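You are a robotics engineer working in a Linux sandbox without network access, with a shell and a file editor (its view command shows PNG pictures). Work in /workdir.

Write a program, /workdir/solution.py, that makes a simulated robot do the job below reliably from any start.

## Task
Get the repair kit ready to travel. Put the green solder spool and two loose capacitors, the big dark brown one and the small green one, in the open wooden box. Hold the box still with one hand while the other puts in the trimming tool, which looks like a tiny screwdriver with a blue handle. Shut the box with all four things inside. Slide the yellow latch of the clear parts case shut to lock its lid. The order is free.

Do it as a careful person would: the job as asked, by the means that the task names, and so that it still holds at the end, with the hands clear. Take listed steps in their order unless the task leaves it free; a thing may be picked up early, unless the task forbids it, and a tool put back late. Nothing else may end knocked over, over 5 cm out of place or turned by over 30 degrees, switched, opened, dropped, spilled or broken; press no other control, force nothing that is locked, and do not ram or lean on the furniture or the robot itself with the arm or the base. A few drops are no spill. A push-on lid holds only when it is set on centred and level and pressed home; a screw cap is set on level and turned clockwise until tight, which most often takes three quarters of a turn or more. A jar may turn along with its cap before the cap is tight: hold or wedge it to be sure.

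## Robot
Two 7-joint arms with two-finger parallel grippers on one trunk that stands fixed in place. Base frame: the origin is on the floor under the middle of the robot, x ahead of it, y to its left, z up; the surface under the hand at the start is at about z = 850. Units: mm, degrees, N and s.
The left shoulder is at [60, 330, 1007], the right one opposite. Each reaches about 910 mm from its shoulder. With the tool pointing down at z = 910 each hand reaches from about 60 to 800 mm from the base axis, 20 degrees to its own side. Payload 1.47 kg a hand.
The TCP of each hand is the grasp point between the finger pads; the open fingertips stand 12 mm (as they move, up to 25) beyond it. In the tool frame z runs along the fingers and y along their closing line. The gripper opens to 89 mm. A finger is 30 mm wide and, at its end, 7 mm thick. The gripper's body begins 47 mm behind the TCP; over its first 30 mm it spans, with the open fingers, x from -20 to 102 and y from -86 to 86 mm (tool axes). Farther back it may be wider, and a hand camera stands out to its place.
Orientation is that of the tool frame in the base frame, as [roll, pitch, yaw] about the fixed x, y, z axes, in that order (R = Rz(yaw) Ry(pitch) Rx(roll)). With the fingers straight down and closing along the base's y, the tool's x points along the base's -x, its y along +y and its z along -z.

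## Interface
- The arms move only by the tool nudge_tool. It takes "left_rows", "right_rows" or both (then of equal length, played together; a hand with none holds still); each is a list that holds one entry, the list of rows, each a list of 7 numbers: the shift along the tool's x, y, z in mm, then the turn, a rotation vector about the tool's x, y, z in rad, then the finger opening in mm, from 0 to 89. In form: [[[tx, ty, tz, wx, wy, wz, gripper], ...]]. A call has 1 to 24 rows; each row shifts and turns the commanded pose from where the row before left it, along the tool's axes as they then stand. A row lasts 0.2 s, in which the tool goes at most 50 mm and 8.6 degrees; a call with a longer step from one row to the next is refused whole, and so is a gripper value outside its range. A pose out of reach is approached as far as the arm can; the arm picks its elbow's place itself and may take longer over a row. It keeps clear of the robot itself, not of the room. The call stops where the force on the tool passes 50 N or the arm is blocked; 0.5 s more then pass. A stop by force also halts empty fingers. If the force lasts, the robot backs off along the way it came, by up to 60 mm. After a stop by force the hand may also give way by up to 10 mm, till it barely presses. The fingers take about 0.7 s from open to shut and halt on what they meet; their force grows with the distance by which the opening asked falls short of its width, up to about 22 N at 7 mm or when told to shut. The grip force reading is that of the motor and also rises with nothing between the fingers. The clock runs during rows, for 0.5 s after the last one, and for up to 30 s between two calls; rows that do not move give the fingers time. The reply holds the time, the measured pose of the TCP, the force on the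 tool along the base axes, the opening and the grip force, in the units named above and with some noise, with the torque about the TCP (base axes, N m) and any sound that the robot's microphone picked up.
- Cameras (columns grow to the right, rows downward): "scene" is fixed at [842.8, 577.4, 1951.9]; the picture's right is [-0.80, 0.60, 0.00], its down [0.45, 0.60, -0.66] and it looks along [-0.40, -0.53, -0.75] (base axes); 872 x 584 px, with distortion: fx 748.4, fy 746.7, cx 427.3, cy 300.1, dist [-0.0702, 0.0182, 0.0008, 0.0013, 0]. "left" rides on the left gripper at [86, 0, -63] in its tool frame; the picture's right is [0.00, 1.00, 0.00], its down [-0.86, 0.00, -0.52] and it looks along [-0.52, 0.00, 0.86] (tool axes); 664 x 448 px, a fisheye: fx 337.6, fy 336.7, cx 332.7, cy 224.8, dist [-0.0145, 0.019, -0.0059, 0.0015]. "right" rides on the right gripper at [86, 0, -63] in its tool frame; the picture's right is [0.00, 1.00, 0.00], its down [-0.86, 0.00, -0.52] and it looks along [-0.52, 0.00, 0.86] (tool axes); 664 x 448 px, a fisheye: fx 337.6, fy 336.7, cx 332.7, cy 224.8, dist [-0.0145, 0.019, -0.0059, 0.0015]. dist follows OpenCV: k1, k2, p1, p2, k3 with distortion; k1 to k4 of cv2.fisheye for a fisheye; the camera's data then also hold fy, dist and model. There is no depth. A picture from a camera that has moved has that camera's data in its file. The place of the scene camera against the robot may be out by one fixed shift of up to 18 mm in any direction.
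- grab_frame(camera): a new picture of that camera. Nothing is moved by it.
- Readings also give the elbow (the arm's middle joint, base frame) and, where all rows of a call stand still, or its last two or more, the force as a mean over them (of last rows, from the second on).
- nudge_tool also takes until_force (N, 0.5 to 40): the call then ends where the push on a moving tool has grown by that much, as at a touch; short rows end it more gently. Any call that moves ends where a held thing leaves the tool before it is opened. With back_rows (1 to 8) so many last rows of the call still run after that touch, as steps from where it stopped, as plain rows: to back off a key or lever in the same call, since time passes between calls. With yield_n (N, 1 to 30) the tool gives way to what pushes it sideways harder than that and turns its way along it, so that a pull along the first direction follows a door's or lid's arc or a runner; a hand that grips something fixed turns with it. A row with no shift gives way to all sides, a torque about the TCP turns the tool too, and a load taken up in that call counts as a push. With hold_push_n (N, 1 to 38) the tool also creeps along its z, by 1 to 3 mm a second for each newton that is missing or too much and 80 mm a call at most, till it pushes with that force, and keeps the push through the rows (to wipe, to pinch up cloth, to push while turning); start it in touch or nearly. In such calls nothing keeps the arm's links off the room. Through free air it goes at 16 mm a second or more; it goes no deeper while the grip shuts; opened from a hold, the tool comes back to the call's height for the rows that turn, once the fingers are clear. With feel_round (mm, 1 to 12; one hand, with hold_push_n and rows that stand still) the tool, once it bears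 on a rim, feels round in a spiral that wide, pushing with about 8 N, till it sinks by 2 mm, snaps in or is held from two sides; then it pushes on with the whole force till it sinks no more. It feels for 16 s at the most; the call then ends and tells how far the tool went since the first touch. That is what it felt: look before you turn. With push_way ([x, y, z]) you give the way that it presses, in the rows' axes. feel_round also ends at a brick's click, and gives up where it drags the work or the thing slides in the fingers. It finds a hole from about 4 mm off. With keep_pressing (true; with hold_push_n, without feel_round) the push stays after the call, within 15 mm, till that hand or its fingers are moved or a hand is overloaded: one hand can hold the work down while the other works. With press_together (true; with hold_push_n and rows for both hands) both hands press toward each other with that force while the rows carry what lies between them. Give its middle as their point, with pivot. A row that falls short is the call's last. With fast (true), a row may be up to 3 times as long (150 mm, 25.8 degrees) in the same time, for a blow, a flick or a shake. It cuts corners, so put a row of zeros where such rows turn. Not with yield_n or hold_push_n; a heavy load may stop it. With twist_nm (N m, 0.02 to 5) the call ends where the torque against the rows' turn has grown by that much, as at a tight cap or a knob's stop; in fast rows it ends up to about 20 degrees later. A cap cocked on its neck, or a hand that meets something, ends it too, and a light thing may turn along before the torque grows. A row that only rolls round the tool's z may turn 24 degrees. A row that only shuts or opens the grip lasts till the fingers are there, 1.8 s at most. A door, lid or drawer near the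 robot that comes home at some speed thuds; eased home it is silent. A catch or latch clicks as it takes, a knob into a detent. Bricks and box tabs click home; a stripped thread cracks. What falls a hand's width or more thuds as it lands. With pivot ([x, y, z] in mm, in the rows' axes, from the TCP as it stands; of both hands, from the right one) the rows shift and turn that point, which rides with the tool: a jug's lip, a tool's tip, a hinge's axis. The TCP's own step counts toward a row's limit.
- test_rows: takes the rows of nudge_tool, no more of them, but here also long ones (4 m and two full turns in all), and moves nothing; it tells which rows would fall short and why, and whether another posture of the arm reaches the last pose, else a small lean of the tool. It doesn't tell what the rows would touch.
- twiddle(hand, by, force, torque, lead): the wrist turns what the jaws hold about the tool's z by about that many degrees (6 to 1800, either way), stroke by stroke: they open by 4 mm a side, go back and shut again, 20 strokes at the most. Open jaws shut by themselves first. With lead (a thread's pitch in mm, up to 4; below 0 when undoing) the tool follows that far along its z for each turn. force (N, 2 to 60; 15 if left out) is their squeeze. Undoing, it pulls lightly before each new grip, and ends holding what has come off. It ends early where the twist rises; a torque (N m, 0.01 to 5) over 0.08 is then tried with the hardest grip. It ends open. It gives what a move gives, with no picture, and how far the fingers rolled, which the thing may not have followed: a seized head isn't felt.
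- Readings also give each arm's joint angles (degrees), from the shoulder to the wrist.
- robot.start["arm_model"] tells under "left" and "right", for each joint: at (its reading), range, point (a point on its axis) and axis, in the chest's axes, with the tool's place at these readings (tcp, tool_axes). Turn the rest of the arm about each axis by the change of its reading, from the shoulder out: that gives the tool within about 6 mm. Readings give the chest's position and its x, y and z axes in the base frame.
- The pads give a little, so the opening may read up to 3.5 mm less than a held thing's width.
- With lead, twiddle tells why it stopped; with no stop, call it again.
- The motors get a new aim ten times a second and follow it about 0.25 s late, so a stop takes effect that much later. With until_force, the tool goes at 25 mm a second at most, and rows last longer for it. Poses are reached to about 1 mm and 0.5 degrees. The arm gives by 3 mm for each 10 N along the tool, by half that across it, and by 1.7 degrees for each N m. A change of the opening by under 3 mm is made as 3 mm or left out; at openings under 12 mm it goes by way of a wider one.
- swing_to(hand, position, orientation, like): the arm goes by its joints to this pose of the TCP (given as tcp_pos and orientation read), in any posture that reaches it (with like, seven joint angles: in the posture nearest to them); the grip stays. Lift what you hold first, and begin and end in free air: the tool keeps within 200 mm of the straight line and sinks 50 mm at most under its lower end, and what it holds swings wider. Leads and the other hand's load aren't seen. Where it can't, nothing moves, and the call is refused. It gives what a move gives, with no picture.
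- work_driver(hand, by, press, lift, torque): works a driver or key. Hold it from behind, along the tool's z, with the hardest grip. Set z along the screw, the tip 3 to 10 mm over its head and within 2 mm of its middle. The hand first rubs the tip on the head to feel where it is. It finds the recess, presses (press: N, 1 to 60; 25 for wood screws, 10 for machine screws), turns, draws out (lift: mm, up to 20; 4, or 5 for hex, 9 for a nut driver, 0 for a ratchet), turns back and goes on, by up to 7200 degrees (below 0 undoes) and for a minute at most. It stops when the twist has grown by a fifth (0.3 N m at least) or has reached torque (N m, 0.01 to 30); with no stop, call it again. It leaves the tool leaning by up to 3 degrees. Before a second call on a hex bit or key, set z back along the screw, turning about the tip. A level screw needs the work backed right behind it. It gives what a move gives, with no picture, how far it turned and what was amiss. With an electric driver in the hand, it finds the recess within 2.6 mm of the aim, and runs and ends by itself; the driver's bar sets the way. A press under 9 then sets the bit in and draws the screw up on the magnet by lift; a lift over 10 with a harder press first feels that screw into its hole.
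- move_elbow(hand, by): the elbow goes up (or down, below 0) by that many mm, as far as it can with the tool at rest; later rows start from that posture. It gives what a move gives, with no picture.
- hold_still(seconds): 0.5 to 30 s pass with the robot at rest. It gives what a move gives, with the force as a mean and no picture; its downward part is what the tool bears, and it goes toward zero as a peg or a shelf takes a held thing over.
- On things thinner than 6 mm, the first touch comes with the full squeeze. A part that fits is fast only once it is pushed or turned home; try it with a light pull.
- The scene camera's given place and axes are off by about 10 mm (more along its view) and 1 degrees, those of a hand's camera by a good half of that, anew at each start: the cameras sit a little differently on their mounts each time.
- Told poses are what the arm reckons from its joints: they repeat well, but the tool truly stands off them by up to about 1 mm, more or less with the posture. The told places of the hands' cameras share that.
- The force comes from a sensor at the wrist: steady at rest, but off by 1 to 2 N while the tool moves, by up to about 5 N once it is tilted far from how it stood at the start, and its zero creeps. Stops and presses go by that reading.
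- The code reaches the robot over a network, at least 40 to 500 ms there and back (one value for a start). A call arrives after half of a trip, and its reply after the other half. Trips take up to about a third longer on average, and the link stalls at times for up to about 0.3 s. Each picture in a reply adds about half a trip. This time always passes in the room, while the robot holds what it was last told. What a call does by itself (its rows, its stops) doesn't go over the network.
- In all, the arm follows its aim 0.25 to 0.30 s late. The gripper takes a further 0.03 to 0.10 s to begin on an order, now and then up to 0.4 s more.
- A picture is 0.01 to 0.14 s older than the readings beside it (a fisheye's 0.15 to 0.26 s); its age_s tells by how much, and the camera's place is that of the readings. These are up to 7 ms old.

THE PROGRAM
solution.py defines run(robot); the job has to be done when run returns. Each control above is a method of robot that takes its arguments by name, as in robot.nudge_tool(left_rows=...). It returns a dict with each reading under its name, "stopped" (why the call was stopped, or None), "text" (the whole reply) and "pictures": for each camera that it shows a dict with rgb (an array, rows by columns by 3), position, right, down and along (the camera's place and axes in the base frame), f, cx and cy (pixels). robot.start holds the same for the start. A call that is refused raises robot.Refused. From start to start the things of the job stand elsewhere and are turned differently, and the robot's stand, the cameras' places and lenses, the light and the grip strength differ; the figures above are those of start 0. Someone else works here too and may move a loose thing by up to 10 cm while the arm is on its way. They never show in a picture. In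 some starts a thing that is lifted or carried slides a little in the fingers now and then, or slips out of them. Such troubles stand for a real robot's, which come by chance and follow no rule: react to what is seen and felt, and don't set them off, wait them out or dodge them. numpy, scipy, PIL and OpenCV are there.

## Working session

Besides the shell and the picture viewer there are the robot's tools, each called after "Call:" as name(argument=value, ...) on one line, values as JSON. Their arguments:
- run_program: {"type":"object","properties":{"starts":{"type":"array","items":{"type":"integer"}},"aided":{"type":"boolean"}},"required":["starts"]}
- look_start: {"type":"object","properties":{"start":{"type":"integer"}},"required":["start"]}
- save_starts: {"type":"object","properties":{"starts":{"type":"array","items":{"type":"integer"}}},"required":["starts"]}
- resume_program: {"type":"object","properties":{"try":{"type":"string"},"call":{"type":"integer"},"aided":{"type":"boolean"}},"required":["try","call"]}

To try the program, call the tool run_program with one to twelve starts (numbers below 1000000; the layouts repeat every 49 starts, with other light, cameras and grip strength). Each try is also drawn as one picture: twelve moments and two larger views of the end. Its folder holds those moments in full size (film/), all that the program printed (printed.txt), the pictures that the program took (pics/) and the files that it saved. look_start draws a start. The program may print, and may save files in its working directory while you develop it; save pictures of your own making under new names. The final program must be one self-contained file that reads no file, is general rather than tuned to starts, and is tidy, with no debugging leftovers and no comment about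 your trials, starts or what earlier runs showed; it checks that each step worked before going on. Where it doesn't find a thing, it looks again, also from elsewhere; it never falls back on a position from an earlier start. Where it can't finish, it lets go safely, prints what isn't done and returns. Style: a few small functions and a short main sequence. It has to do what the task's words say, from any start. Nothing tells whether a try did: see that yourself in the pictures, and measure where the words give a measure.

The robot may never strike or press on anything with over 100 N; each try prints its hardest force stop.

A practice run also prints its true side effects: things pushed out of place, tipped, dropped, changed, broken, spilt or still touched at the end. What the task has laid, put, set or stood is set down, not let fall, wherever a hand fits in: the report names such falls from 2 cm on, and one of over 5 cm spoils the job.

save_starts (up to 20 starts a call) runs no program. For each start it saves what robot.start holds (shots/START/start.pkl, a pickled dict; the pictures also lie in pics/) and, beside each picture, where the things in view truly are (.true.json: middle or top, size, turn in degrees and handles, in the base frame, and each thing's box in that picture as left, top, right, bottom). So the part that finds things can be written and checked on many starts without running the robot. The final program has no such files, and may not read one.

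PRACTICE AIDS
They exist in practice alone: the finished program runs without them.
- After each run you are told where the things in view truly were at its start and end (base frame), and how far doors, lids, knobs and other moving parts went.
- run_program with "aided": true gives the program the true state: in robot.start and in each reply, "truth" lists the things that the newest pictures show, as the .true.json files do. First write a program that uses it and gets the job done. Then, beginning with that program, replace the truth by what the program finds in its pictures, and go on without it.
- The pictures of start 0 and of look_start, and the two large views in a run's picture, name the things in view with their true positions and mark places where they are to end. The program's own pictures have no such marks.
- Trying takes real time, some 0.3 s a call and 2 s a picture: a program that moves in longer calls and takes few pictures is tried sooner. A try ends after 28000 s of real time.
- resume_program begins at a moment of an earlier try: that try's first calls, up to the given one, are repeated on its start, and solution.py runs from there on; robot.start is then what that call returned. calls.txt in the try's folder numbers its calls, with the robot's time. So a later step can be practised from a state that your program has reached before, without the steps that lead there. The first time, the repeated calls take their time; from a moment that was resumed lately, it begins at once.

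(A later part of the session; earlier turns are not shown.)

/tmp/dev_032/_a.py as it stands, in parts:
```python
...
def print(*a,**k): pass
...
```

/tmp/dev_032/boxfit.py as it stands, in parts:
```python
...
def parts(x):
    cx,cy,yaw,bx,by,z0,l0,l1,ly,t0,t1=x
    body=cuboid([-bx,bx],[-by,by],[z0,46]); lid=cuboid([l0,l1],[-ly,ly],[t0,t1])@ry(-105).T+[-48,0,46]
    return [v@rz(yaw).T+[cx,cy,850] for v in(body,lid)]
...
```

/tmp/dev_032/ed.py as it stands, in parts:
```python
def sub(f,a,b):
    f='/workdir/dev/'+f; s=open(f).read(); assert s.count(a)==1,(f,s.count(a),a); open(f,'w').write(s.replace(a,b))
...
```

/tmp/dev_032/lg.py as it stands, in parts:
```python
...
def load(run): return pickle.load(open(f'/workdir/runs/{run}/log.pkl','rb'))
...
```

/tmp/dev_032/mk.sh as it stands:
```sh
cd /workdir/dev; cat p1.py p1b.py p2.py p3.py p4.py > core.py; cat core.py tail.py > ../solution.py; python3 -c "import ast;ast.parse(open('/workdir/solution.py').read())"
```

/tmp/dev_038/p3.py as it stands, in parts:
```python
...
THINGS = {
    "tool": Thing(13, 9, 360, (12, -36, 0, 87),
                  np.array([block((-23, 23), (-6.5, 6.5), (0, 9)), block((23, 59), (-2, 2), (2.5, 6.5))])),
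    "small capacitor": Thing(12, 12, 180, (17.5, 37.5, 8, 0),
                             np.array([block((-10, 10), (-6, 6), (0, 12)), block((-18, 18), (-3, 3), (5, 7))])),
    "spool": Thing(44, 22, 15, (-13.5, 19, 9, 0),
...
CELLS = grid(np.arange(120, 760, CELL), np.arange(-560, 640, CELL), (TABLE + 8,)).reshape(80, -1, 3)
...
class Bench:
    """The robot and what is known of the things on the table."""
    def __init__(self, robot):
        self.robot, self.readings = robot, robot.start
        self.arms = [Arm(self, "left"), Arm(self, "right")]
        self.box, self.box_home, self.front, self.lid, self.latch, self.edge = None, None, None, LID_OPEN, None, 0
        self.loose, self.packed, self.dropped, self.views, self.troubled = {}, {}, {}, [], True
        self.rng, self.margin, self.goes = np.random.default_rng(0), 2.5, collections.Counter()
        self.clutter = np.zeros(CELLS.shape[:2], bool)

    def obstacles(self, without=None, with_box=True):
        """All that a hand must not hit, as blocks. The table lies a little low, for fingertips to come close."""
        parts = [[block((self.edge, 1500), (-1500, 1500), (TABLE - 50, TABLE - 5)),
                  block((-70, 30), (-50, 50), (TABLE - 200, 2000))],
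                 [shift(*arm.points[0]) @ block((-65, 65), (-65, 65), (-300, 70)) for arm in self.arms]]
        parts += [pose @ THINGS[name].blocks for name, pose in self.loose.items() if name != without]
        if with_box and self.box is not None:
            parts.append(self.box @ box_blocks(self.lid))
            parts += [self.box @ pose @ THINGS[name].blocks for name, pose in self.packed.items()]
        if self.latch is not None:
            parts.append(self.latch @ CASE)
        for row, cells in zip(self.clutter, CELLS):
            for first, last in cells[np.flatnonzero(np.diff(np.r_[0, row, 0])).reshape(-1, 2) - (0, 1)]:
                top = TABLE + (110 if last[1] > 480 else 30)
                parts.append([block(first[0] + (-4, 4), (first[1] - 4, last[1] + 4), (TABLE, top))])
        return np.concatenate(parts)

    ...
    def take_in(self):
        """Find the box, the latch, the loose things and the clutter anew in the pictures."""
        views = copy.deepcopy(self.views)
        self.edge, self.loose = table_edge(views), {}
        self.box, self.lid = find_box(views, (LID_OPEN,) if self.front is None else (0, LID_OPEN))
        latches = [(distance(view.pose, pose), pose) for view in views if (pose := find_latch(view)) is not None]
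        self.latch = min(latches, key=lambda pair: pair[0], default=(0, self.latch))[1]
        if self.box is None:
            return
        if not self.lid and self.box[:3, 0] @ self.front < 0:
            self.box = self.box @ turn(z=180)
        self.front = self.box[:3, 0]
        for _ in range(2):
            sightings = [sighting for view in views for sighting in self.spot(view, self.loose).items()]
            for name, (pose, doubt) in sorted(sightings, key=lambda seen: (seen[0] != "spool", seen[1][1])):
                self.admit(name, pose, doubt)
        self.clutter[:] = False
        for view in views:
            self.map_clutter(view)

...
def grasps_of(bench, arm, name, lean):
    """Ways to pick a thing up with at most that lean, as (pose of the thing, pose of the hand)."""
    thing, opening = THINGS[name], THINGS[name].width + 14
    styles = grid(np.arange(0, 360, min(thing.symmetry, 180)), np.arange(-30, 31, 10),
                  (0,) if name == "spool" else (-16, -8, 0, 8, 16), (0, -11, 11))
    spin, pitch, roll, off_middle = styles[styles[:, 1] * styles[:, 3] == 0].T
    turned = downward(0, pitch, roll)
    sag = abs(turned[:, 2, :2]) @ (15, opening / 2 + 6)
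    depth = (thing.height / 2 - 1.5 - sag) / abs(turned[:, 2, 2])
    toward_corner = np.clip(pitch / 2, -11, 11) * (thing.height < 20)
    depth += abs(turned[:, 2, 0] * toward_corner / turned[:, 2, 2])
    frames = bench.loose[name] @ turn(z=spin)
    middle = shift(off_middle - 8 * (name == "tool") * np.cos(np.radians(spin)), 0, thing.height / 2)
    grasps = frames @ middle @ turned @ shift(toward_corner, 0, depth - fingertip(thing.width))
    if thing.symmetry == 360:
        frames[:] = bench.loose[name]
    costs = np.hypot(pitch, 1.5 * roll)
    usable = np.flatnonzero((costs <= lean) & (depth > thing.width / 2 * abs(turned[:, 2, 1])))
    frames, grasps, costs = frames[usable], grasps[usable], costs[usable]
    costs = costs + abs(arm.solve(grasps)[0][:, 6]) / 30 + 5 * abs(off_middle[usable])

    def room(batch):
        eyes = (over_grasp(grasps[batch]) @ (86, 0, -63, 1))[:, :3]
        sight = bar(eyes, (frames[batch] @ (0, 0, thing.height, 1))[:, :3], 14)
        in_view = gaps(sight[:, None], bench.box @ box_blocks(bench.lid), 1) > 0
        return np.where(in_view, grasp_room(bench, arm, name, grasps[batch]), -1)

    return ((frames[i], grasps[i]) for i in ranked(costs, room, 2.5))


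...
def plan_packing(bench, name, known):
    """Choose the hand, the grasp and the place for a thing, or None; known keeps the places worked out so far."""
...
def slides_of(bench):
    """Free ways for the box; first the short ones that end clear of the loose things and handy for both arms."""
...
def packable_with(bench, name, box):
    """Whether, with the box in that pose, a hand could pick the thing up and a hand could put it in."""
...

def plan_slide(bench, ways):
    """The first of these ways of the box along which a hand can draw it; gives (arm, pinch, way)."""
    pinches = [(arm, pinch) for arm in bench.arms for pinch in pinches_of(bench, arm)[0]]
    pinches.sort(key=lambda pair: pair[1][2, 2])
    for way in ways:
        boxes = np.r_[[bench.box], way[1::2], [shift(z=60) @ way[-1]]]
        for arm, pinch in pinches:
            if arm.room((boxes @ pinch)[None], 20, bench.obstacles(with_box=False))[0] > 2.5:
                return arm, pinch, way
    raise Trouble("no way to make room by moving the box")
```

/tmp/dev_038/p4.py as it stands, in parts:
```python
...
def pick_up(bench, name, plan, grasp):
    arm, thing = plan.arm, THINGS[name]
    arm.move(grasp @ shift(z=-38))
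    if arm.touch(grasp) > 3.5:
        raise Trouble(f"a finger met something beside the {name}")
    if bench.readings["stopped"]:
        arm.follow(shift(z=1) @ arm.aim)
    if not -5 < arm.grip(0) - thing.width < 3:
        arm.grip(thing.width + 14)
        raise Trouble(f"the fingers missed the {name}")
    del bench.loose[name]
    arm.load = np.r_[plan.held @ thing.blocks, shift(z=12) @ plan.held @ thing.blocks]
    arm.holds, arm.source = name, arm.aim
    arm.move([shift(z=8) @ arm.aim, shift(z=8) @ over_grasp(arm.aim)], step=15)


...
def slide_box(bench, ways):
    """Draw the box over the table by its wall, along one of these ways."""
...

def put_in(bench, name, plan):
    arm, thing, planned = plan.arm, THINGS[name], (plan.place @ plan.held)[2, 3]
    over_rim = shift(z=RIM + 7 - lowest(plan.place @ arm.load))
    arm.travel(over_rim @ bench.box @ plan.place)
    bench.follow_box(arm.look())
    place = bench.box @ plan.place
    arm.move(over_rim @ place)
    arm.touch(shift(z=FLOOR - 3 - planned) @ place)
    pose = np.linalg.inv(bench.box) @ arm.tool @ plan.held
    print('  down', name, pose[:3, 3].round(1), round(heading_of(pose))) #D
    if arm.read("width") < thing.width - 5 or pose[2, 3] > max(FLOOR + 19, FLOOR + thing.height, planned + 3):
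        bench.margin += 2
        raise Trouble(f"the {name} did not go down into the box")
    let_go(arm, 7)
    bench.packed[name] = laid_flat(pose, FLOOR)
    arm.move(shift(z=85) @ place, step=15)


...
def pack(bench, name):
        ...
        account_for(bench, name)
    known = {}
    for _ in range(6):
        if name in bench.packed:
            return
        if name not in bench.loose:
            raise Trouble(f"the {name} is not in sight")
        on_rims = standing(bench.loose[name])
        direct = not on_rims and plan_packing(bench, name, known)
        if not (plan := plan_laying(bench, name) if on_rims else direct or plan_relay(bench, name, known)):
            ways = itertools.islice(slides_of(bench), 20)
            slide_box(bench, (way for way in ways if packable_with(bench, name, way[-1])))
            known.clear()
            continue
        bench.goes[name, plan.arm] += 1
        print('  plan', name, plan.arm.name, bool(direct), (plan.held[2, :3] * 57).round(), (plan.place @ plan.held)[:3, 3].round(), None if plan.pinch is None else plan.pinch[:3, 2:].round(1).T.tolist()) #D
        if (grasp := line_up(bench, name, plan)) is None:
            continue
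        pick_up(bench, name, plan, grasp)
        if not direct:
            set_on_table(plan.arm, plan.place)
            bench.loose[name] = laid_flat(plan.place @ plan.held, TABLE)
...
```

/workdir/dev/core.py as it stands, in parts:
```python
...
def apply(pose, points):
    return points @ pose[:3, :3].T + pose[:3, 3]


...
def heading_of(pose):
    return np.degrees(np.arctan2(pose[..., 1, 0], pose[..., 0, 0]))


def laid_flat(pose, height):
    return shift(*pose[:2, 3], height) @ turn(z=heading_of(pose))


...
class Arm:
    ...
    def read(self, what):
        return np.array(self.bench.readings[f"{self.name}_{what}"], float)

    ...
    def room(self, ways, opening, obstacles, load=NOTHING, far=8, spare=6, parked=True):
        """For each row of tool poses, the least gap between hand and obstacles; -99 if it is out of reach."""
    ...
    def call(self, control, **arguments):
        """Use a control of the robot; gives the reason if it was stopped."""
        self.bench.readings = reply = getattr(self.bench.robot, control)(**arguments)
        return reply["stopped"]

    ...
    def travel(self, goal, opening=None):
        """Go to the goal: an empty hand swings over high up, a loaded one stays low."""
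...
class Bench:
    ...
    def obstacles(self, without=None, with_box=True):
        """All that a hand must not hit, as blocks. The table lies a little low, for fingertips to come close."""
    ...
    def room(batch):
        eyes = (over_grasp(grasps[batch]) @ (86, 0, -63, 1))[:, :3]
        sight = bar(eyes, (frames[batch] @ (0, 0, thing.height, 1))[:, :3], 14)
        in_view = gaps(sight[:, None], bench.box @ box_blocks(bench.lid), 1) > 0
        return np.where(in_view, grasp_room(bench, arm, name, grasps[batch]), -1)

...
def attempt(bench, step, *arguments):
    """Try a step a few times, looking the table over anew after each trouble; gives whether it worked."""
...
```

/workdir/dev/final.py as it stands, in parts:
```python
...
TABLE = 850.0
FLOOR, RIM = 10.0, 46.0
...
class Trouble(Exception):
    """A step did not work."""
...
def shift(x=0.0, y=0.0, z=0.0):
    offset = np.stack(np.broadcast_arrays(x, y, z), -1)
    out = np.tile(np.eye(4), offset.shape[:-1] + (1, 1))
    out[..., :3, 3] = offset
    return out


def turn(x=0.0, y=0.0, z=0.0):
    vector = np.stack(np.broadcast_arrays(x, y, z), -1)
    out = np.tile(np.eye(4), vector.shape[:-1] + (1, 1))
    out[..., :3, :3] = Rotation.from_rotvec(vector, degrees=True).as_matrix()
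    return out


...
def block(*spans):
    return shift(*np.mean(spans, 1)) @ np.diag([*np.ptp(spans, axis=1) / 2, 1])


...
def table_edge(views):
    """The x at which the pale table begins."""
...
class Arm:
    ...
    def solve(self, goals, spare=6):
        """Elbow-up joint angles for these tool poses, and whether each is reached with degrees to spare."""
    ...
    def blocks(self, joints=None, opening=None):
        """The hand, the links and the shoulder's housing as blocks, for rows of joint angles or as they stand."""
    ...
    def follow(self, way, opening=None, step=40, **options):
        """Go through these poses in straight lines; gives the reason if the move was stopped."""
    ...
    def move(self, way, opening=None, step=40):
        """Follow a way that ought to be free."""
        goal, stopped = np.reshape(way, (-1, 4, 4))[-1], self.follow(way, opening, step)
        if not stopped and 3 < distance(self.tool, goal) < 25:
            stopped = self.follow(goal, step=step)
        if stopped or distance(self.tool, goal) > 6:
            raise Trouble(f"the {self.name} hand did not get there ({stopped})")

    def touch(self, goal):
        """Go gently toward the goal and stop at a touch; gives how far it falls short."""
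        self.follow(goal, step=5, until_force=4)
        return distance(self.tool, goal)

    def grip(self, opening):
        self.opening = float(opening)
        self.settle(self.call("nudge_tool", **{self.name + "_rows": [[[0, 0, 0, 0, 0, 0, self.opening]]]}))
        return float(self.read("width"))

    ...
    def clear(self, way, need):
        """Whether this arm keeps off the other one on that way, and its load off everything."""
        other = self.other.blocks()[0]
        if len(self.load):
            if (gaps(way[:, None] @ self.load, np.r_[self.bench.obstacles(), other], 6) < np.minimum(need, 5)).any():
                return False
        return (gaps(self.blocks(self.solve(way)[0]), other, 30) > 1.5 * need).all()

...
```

View /tmp/a.png

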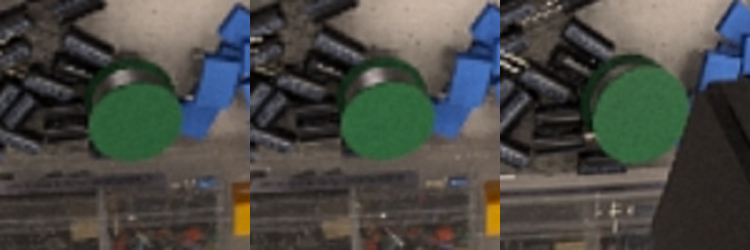

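```bash
cd /workdir/dev; cat ed.py; cat show.sh brief.sh; grep -n "def standing" -A4 p1*.py; grep -n "def laid_flat" -A6 p1*.py; python3 - <<'E'
import json,glob
f=sorted(glob.glob('/workdir/shots/0/pics/*scene*.true.json'))
print(f)
t=json.load(open(f[0]))
t=t if isinstance(t,list) else t.get('things',t)
for x in t: print({k:v for k,v in x.items() if k!='box'} if isinstance(x,dict) else x)
E
ls /workdir/runs/039_start47/pics | head -30; ls /workdir/shots | tr '\n' ' '
```

```text
def sub(f,a,b):
    f='/workdir/dev/'+f; s=open(f).read(); assert s.count(a)==1,(f,s.count(a),a); open(f,'w').write(s.replace(a,b))
def between(f,a,z,b):
    """replace from a up to (not including) z"""
    f='/workdir/dev/'+f; s=open(f).read(); assert s.count(a)==1,(f,s.count(a),a); i=s.index(a); j=s.index(z,i+1) if z else len(s); open(f,'w').write(s[:i]+b+s[j:])
# usage: show.sh run from to
cut -c1-200 runs/$1/out.txt | sed 's/\[//g; s/\]//g; s/, /,/g; s/stopped in row/STOP/; s/the force on the tool changed.*/touch/; s/^  //' | sed -n "$2,$3p"
# non-call lines of a run
grep -v '^  #' runs/$1/out.txt | cut -c1-130 | sed 's/np.float64//g; s/  */ /g; s/ capacitor//; s/box moved by/bm/' | grep -v survey.*tool | tr '\n' ';' | sed 's/; *plan/\n plan/g'; echo
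p1b.py:108:def standing_out(view):
p1b.py-109-    """The pixels that do not look like the bare table."""
p1b.py-110-    light = cv2.morphologyEx(view.grey, cv2.MORPH_CLOSE, np.ones((61, 61), np.uint8))
p1b.py-111-    mask = (view.grey < 0.6 * np.clip(light, 0.4, 1.1)) | (np.ptp(view.tint, axis=2) > 0.07)
p1b.py-112-    mask = cv2.morphologyEx(mask.astype(np.uint8), cv2.MORPH_CLOSE, np.ones((3, 3), np.uint8))
--
p1b.py:191:def standing(pose):
p1b.py-192-    return pose[2, 3] > TABLE + 11
p1b.py-193-
p1b.py-194-
p1b.py-195-def find_things(view):
p1.py:70:def laid_flat(pose, height):
p1.py-71-    return shift(*pose[:2, 3], height) @ turn(z=heading_of(pose))
p1.py-72-
p1.py-73-
p1.py-74-def distance(a, b):
p1.py-75-    return np.linalg.norm((a - b)[..., :3, 3], axis=-1)
p1.py-76-
['/workdir/shots/0/pics/000_scene.true.json']
{'name': 'solder spool', 'centre': [502.0, -281.0, 861.0], 'size': [44.0, 44.0, 22.0], 'yaw': -26.0, 'tilt': 0, 'foot_top_z': [850.0, 872.0]}
{'name': 'wooden box', 'top': [327.0, 164.0, 860.0], 'size': [76.0, 124.0], 'yaw': 118.0}
{'name': '4700 microfarad radial capacitor', 'centre': [347.0, -290.0, 859.0], 'size': [40.0, 18.0, 18.0], 'yaw': -46.0, 'tilt': 0, 'foot_top_z': [850.0, 868.0]}
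{'name': 'wooden box', 'centre': [327.0, 164.0, 873.0], 'size': [100.0, 150.0, 46.0], 'yaw': 118.0, 'tilt': 0, 'foot_top_z': [850.0, 896.0]}
{'name': '470 microfarad 50 volt radial capacitor', 'centre': [385.0, -97.0, 856.0], 'size': [28.0, 12.0, 12.0], 'yaw': 144.0, 'tilt': 0, 'foot_top_z': [850.0, 862.0]}
{'name': 'trimming tool', 'centre': [293.0, -282.0, 854.0], 'size': [82.0, 13.0, 9.0], 'yaw': -109.0, 'tilt': 0, 'foot_top_z': [850.0, 859.0]}
{'name': 'wooden box lid', 'centre': [357.0, 108.0, 942.0], 'handles': [[390.0, 110.0, 992.0]], 'moves': 'turns', 'axis': [0.88, 0.47, 0.0], 'pivot': [350.0, 122.0, 896.0], 'now': 105.0, 'shut_open': [0.0, 105.0]}
{'name': 'case latch', 'centre': [674.0, -299.0, 907.0], 'handles': [[676.0, -300.0, 909.0]], 'moves': 'slides', 'axis': [0.97, -0.25, 0.0], 'now': 0.0, 'shut_open': [12.0, 0.0]}
{'name': 'empty label core', 'centre': [400.0, -410.0, 863.0], 'size': [28.0, 27.0, 26.0], 'yaw': -90.0, 'tilt': 0, 'foot_top_z': [850.0, 876.0]}
{'name': 'film capacitor', 'centre': [586.0, -244.0, 854.0], 'size': [26.0, 22.0, 8.0], 'yaw': -136.0, 'tilt': 0, 'foot_top_z': [850.0, 857.0]}
{'name': '1000 microfarad axial capacitor', 'centre': [573.0, -169.0, 857.0], 'size': [31.0, 17.0, 15.0], 'yaw': -26.0, 'tilt': 30, 'foot_top_z': [846.0, 867.0]}
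{'name': 'film capacitor', 'centre': [593.0, -277.0, 854.0], 'size': [26.0, 22.0, 8.0], 'yaw': -3.0, 'tilt': 0, 'foot_top_z': [850.0, 857.0]}
{'name': '1000 microfarad axial capacitor', 'centre': [550.0, -134.0, 857.0], 'size': [27.0, 15.0, 17.0], 'yaw': -14.0, 'tilt': 120, 'foot_top_z': [846.0, 867.0]}
{'name': '680 microfarad radial capacitor', 'centre': [551.0, -390.0, 856.0], 'size': [46.0, 12.0, 12.0], 'yaw': -95.0, 'tilt': 30, 'foot_top_z': [848.0, 864.0]}
{'name': '1000 microfarad axial capacitor', 'centre': [592.0, -185.0, 860.0], 'size': [34.0, 15.0, 22.0], 'yaw': 46.0, 'tilt': 119, 'foot_top_z': [847.0, 873.0]}
{'name': '680 microfarad radial capacitor', 'centre': [567.0, -382.0, 856.0], 'size': [48.0, 12.0, 12.0], 'yaw': -82.0, 'tilt': 61, 'foot_top_z': [848.0, 864.0]}
000_left.json
000_left.png
000_right.json
000_right.png
000_scene.json
000_scene.png
007_left.json
007_left.png
010_left.json
010_left.png
014_left.json
014_left.png
020_right.json
020_right.png
023_right.json
023_right.png
027_right.json
027_right.png
033_right.json
033_right.png
056_right.json
056_right.png
068_left.json
068_left.png
079_right.json
079_right.png
098_right.json
098_right.png
108_right.json
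108_right.png
0 1 10 12 13 14 148 15 16 17 18 19 2 20 21 22 23 24 25 26 27 28 29 3 4 5 50 6 7 8 9 99 
```

```bash
cd /workdir/dev; python3 - <<'E'
from ed import *
sub('p3.py','''        self.clutter = np.zeros(CELLS.shape[:2], bool)
''','''        self.clutter, self.hemmed = np.zeros(CELLS.shape[:2], bool), set()
''')
sub('p3.py','''        """All that a hand must not hit, as blocks. The table lies a little low, for fingertips to come close."""
''','''        """All that a hand must not hit, as blocks. The table lies a little low, for fingertips to come close,
        and so does the clutter for a thing that is hemmed in by it."""
''')
sub('p3.py','''                top = TABLE + (110 if last[1] > 480 else 30)
                parts.append([block(first[0] + (-4, 4), (first[1] - 4, last[1] + 4), (TABLE, top))])
''','''                top = TABLE + (110 if last[1] > 480 else -5 if without in self.hemmed else 30)
                parts.append([block(first[0] + (-4, 4), (first[1] - 4, last[1] + 4), (TABLE - 10, top))])
''')
sub('p3.py','''        self.edge, self.loose = table_edge(views), {}
''','''        self.edge, self.loose, self.hemmed = table_edge(views), {}, set()
''')
sub('p3.py','''    costs = costs + abs(arm.solve(grasps)[0][:, 6]) / 30 + 5 * abs(off_middle[usable])
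''','''    costs = costs + abs(arm.solve(grasps)[0][:, 6]) / 30 + 5 * abs(off_middle[usable])
    if name in bench.hemmed:
        for tips in (grasps @ shift(y=side * (opening / 2 + 3)) for side in (-1, 1)):
            costs += (np.linalg.norm(tips[:, None, :2, 3] - CELLS[bench.clutter, :2], axis=2) < 16).sum(1)
''')
sub('p3.py','''def plan_slide(bench, ways):
''','''def hemmed_in(bench, name):
    """Whether no hand could pick the thing up even with the box gone."""
    bench = copy.copy(bench)
    bench.box = shift(z=-500) @ bench.box
    return not any(next(grasps_of(bench, arm, name, 34), None) for arm in bench.arms)


def plan_slide(bench, ways):
''')
sub('p4.py','''    arm, thing = plan.arm, THINGS[name]
    arm.move(grasp @ shift(z=-38))
    if arm.touch(grasp) > 3.5:
        raise Trouble(f"a finger met something beside the {name}")
    if bench.readings["stopped"]:
        arm.follow(shift(z=1) @ arm.aim)
    if not -5 < arm.grip(0) - thing.width < 3:
        arm.grip(thing.width + 14)
        raise Trouble(f"the fingers missed the {name}")
    del bench.loose[name]
''','''    """Take a thing; one that is hemmed in may lie askew and is taken from as deep as the fingers get."""
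    arm, thing = plan.arm, THINGS[name]
    short, wide = (25, 7) if name in bench.hemmed else (3.5, 3)
    arm.move(grasp @ shift(z=-38))
    if arm.touch(grasp) > short:
        raise Trouble(f"a finger met something beside the {name}")
    if bench.readings["stopped"]:
        arm.follow(shift(z=1) @ arm.aim)
    if not -5 < arm.grip(0) - thing.width < wide:
        arm.grip(thing.width + 14)
        raise Trouble(f"the fingers missed the {name}")
    del bench.loose[name]
    bench.hemmed.clear()
''')
sub('p4.py','''def put_in(bench, name, plan):
''','''def make_room(bench, name):
    """Draw the box to where a thing can be packed; where that is of no use, let the fingers into the clutter."""
    if name not in bench.hemmed and hemmed_in(bench, name):
        print('  hemmed', name) #D
        bench.hemmed.add(name)
    else:
        ways = itertools.islice(slides_of(bench), 20)
        slide_box(bench, (way for way in ways if packable_with(bench, name, way[-1])))


def put_in(bench, name, plan):
''')
sub('p4.py','''        direct = not on_rims and plan_packing(bench, name, known)
''','''        direct = not on_rims and name not in bench.hemmed and plan_packing(bench, name, known)
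''')
sub('p4.py','''            ways = itertools.islice(slides_of(bench), 20)
            slide_box(bench, (way for way in ways if packable_with(bench, name, way[-1])))
            known.clear()
''','''            make_room(bench, name)
            known.clear()
''')
E
sh mk.sh; cat > /tmp/hook_res.py <<'E'

_init = Bench.__init__
def _i(self, robot):
    print('keys', [k for k in robot.start if 'model' in k])
    _init(self, robot)
    self.packed = {"tool": shift(12, -36, FLOOR) @ turn(z=87), "small capacitor": shift(17, 37, FLOOR)}
Bench.__init__ = _i
E
python3 - <<'E'
from PIL import Image
import glob
f=sorted(glob.glob('/workdir/runs/039_start47/pics/*_right.png'));print([x[-13:] for x in f])
E
```

```text
['000_right.png', '020_right.png', '023_right.png', '027_right.png', '033_right.png', '056_right.png', '079_right.png', '098_right.png', '108_right.png', '120_right.png', '126_right.png', '153_right.png', '156_right.png', '159_right.png', '175_right.png', '178_right.png', '181_right.png', '185_right.png', '188_right.png', '192_right.png', '195_right.png', '199_right.png', '233_right.png', '236_right.png', '240_right.png', '255_right.png', '258_right.png', '261_right.png', '301_right.png', '304_right.png', '307_right.png', '322_right.png', '325_right.png', '328_right.png', '331_right.png', '335_right.png', '338_right.png', '341_right.png', '344_right.png', '377_right.png', '380_right.png', '383_right.png', '398_right.png', '401_right.png', '404_right.png', '409_right.png', '417_right.png']
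```

View /workdir/runs/039_start47/film.png

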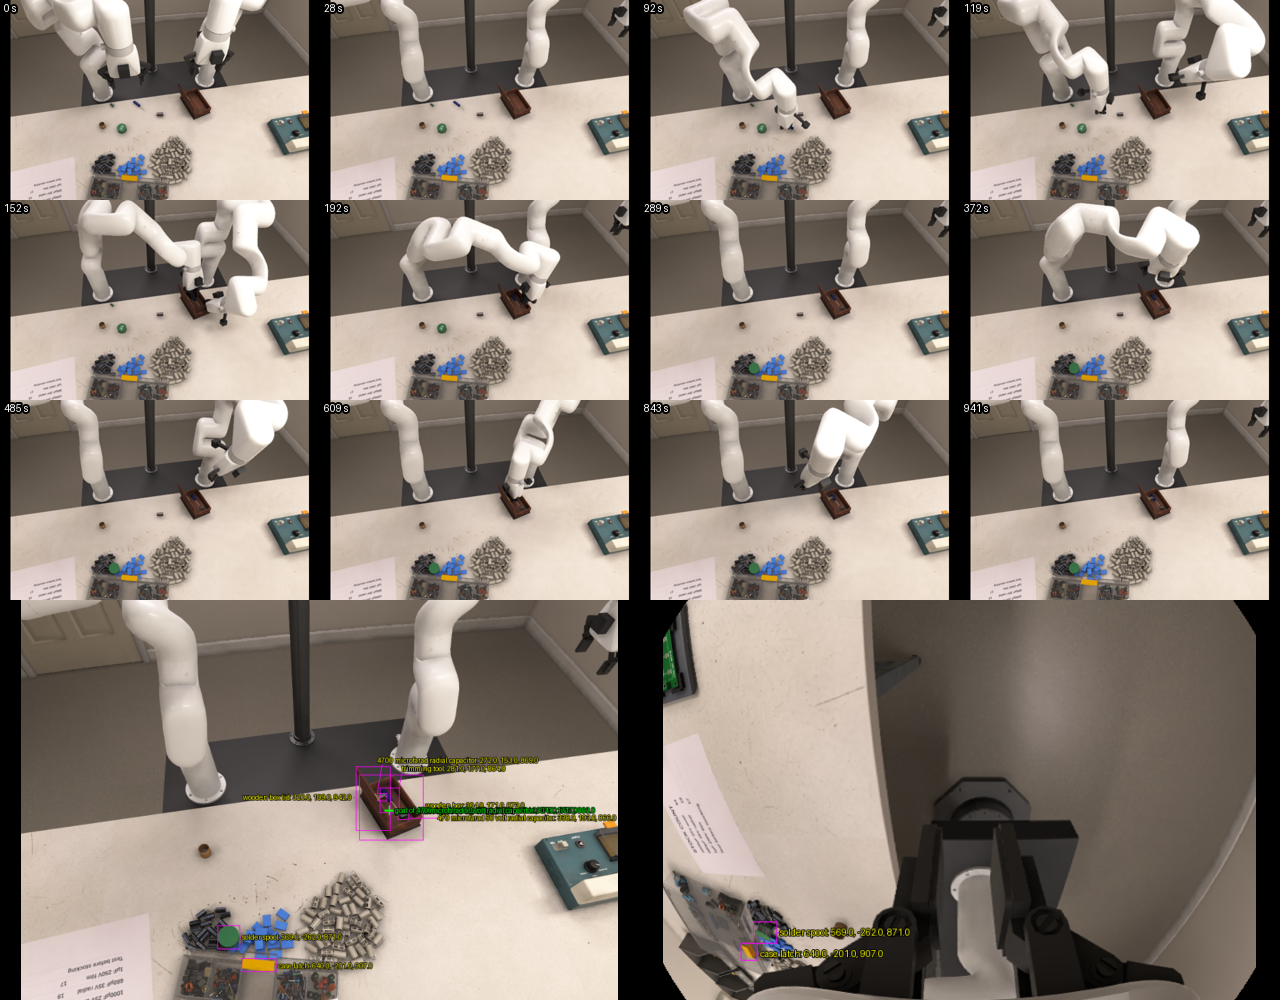

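```bash
cd /workdir/dev; cat > /tmp/hook_res.py <<'E'

_init = Bench.__init__
def _i(self, robot):
    print('keys', [k for k in robot.start if 'model' in k])
    _init(self, robot)
    self.packed = {"tool": shift(12, -36, FLOOR) @ turn(z=87), "small capacitor": shift(17, 37, FLOOR)}
Bench.__init__ = _i
_survey, _first = survey, []
def survey(bench, thorough=False):
    _survey(bench, thorough)
    if not _first:
        _first.append(1)
        for t in bench.robot.grab_frame(camera="scene")["truth"]:
            n = {"trimming tool": "tool", "470 microfarad 50 volt radial capacitor": "small capacitor"}.get(t["name"])
            if n: bench.packed[n] = laid_flat(np.linalg.inv(bench.box) @ shift(*t["centre"]) @ turn(z=t["yaw"]), FLOOR); print('packed', n, bench.packed[n][:2, 3].round())
            if "spool" in t["name"]: print(t)
E
cat core.py /tmp/hook_res.py tail.py > ../solution.py
```

```text
(no output)
```

Call:
resume_program(try="039_start47", call=111, aided=true)

```text
start 47: the program ran to its end; ended at 478 s after 115 calls; force stops 0; side effects: none; picture: runs/040_start47/film.png
truly, at the start (base frame, mm): solder spool middle [381.0, -217.0, 861.0], turned -28.0 degrees; wooden box top [304.0, 171.0, 860.0], turned 104.0 degrees; 4700 microfarad radial capacitor middle [333.0, -25.0, 859.0], turned -96.0 degrees; wooden box middle [304.0, 171.0, 873.0], turned 104.0 degrees; 470 microfarad 50 volt radial capacitor middle [230.0, -262.0, 856.0], turned -141.0 degrees; trimming tool middle [260.0, -119.0, 854.0], turned 39.0 degrees; wooden box lid middle [320.0, 109.0, 942.0], turned to 105.0 degrees (shut 0.0, open 105.0); case latch middle [624.0, -199.0, 907.0], slid to 0.0 (shut 12.0, open 0.0); empty label core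 middle [350.0, -310.0, 863.0], turned -90.0 degrees; film capacitor middle [536.0, -144.0, 854.0], turned -136.0 degrees; 1000 microfarad axial capacitor middle [523.0, -69.0, 857.0], turned -26.0 degrees; 1000 microfarad axial capacitor middle [500.0, -34.0, 857.0], turned -14.0 degrees; 1000 microfarad axial capacitor middle [478.0, 35.0, 862.0], turned 22.0 degrees; film capacitor middle [543.0, -177.0, 854.0], turned -3.0 degrees; 1000 microfarad axial capacitor middle [475.0, 2.0, 857.0], turned -27.0 degrees; 680 microfarad radial capacitor middle [501.0, -290.0, 856.0], turned -95.0 degrees
truly, at the end (base frame, mm): solder spool middle [326.0, 160.0, 871.0], turned -166.0 degrees; wooden box top [305.0, 169.0, 860.0], turned 104.0 degrees; 4700 microfarad radial capacitor middle [272.0, 153.0, 869.0], turned 104.0 degrees; wooden box middle [305.0, 169.0, 873.0], turned 104.0 degrees; 470 microfarad 50 volt radial capacitor middle [338.0, 192.0, 866.0], turned -56.0 degrees; trimming tool middle [282.0, 176.0, 864.0], turned 17.0 degrees; wooden box lid middle [305.0, 169.0, 900.0], turned to -0.0 degrees (shut 0.0, open 105.0); case latch middle [639.0, -201.0, 907.0], slid to 12.5 (shut 12.0, open 0.0)
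truly, parts that move: wooden box lid turns from 0 (shut) to 105 (open) degrees: 105 at the start, -0 to 105 on the way, -0 at the end; case latch slides from 12 (shut) to 0 (open) mm: 0 at the start, 0 to 12.5 on the way, 12.5 at the end; parts case lid turns from 0 (shut) to 180 (open) degrees: -0 at the start, -0 to -0 on the way, -0 at the end
keys ['arm_model']
{'name': 'solder spool', 'centre': [569.0, -262.0, 871.0], 'size': [44.0, 44.0, 22.0], 'yaw': 86.0, 'tilt': 173, 'foot_top_z': [856.0, 886.0]}
packed small capacitor [ 13. -39.]
packed tool [13. 20.]
The repair kit is ready to travel.
cpu 29 calls 116
```

```bash
cd /workdir; sh dev/brief.sh 040_start47; sh dev/show.sh 040_start47 18 50
```

```text
keys ['arm_model']; survey 208 (0.53, 543) {'spo': (575.0, -263.0, 59), 'big': (332.0, -21.0, 84), 'box': (303.0, 171.0, 104), 'lat': (625.0, -200.0;{'name': 'solder spool', 'centre': [569.0, -262.0, 871.0], 'size': [44.0, 44.0, 22.0], 'yaw': 86.0, 'tilt': 173, 'foot_top_z': [85;packed small [ 13. -39.];packed tool [13. 20.]; hemmed spool
 plan spool right False [ 0. 0. -57.] [ 411. -133. 850.] None; seen spool [ 563.9 -260.6 850. ] 164 off 11.9 0 doubt 0.15 ; route 18 900.0 0.0 0.45
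 plan spool right True [ 0. 0. -57.] [-13. -20. 22.] None; seen spool [ 417. -132. 850.] -152 off 6.0 0 doubt 0.024 ; route 18 980.0 140.0 0.0; bm [ 0.7 -1.7] -0.1 (0.99, 196); down spool [-12.8 -20.4 13. ] -174
 plan big left True [ 0. 0. -57.] [-11. 35. 23.] None; seen big [332.3 -21.5 850. ] 84 off 0.1 -1 doubt 0.035 ; route 18 900.0 210.0 0.0; bm [-0.7 1.5] 0.4 (0.89, 221); down big [-12.2 34.3 10.5] -179; bm [-0. 0.] -0.5 (0.91, 140); lid gap 1.7; latch [15.7 1.5] slid 13.7;The repair kit is ready to travel.;cpu 29 calls 116;
packed small capacitor  13. -39.
packed tool 13. 20.
hemmed spool
plan spool right False   0.   0. -57.  411. -133.  850. None
# 21 290 travel>swing r 575.9,-263.7,1120.5 F -0.1,0.0,-0.1 w 20.0 q 9,10,-2,80,1,90,24 
# 22 291 travel>grip r 575.9,-263.5,1120.5 F -0.1,0.1,-0.2 w 58.0 q 9,10,-2,80,1,90,23 
# 23 294 line_up>travel r 575.5,-263.3,929.7 F -0.2,-0.1,0.1 w 58.0 q 9,11,-2,109,1,59,23 
# 25 line_up>look grab_frame right 
seen spool  563.9 -260.6  850.  164 off 11.9 0 doubt 0.15 
# 26 297 pack>pick_up r 563.9,-260.7,912.6 F 0.1,0.0,-0.2 w 58.0 q 10,10,-2,113,0,56,24 
# 27 299 pick_up>touch r 564.9,-260.2,886.6 F 0.1,0.0,0.8 w 58.0 q 10,13,-2,115,0,52,24 STOP 8 (right hand): touch
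# 28 300 pack>pick_up r 563.7,-259.9,887.4 F 0.0,-0.1,-0.1 w 58.0 q 10,12,-2,115,0,52,24 
# 29 302 pick_up>grip r 564.4,-260.3,888.6 F -0.1,0.2,2.4 w 43.2 q 10,12,-2,115,0,52,24 
# 30 303 pack>pick_up r 564.1,-260.7,950.6 F 0.1,-0.2,-1.0 w 43.2 q 10,8,-2,110,0,62,24 
route 18 900.0 0.0 0.45
# 31 306 set_on_table>travel r 410.2,-133.2,937.7 F -0.1,-0.2,-1.2 w 43.2 q 20,-11,9,134,2,57,14 
# 32 307 pack>set_on_table r 409.4,-133.5,912.1 F 0.2,-0.1,-1.2 w 43.2 q 20,-9,9,136,2,53,15 
# 33 309 set_on_table>touch r 409.9,-133.5,882.4 F -0.1,0.1,-0.9 w 43.2 q 20,-6,9,139,1,48,15 
# 34 310 set_on_table>touch r 410.1,-133.6,881.3 F -0.1,-0.2,0.2 w 43.2 q 20,-6,9,139,1,47,15 STOP 2 (right hand): touch
# 35 311 set_on_table>let_go r 409.9,-133.5,882.0 F -0.1,-0.1,-1.0 w 43.2 q 20,-6,9,139,1,47,15 
# 36 312 let_go>grip r 410.1,-133.4,882.2 F -0.1,-0.1,-0.1 w 57.1 q 20,-6,9,139,1,47,15 
# 37 313 pack>set_on_table r 409.8,-134.0,936.8 F -0.1,0.1,-0.3 w 57.1 q 20,-11,9,134,2,57,14 
plan spool right True   0.   0. -57. -13. -20.  22. None
# 38 316 line_up>travel r 410.9,-134.1,1120.2 F 0.0,-0.1,-0.2 w 57.1 q 19,-14,8,106,2,88,14 
# 39 317 travel>swing r 411.1,-132.8,1120.4 F 0.0,0.0,-0.2 w 57.1 q 28,-14,1,106,0,88,1 
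# 40 319 line_up>travel r 410.7,-133.1,929.2 F -0.1,0.0,-0.2 w 57.1 q 28,-10,2,134,0,56,1 
# 41 320 travel>grip r 410.7,-133.1,929.6 F 0.1,0.0,-0.2 w 57.1 q 28,-10,2,134,0,56,1 
# 43 line_up>look grab_frame right 
seen spool  417. -132.  850. -152 off 6.0 0 doubt 0.024 
# 44 323 pack>pick_up r 417.4,-131.8,912.6 F 0.0,-0.1,0.0 w 57.1 q 27,-8,2,135,0,53,1 
# 45 325 pick_up>touch r 416.7,-131.8,874.4 F 0.0,-0.1,-0.1 w 57.1 q 27,-4,2,138,0,46,1 
# 46 327 pick_up>grip r 416.8,-131.9,874.9 F 0.1,0.0,0.0 w 43.5 q 27,-4,2,138,0,46,1 
# 47 329 pack>pick_up r 416.9,-132.2,938.1 F 0.0,0.0,-1.1 w 43.5 q 27,-10,2,132,0,57,0 
```

View /workdir/runs/040_start47/film.png

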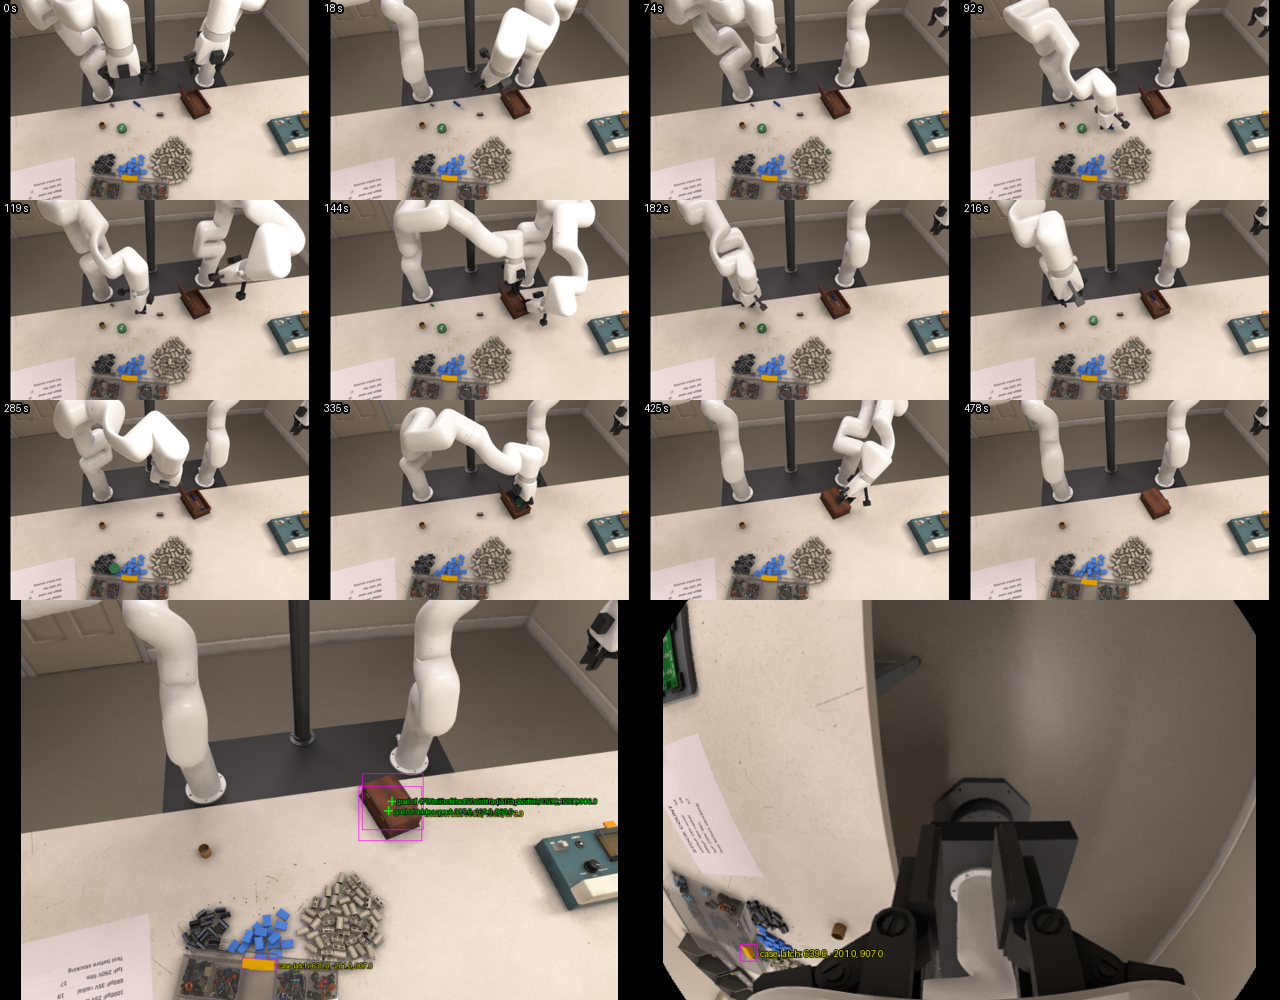

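```bash
cd /workdir/dev; cat > /tmp/hook_heap.py <<'E'

_put, _done = put_in, []
def put_in(bench, name, plan):
    if _done: return _put(bench, name, plan)
    _done.append(1); arm = plan.arm
    r = np.random.default_rng(int(arm.aim[0, 3] * 100))
    cells = CELLS[bench.clutter]; loc = apply(np.linalg.inv(bench.latch), cells)
    cells = cells[(loc[:, 0] < -35) & (loc[:, 0] > -190) & (abs(loc[:, 1]) < 260)]
    edge = cells[r.permutation(len(cells))]
    for c in edge[:60]:
        goal = shift(c[0] - 10, c[1], TABLE + 38) @ turn(z=heading_of(arm.aim @ plan.held)) @ np.linalg.inv(plan.held)
        if arm.room(goal[None, None], 58, bench.obstacles(), arm.load)[0] > 2: break
    arm.travel(shift(z=25) @ goal); arm.touch(shift(z=-12) @ goal)
    arm.grip(arm.read("width") + 10); arm.call("hold_still", seconds=0.5); arm.move(shift(z=40) @ arm.aim); arm.grip(0)
    print("  DROP", goal[:3, 3].round(), [(t['centre'], t['tilt']) for t in bench.robot.grab_frame(camera='scene')['truth'] if 'spool' in t['name']])
    raise Trouble("slipped")
def run(robot):
    bench = Bench(robot)
    print("RESULT", attempt(bench, pack, "spool") or attempt(bench, pack, "spool"))
    bench.troubled = False
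    attempt(bench, free_hands)
E
cat core.py /tmp/hook_heap.py tail.py > ../solution.py
```

```text
(no output)
```

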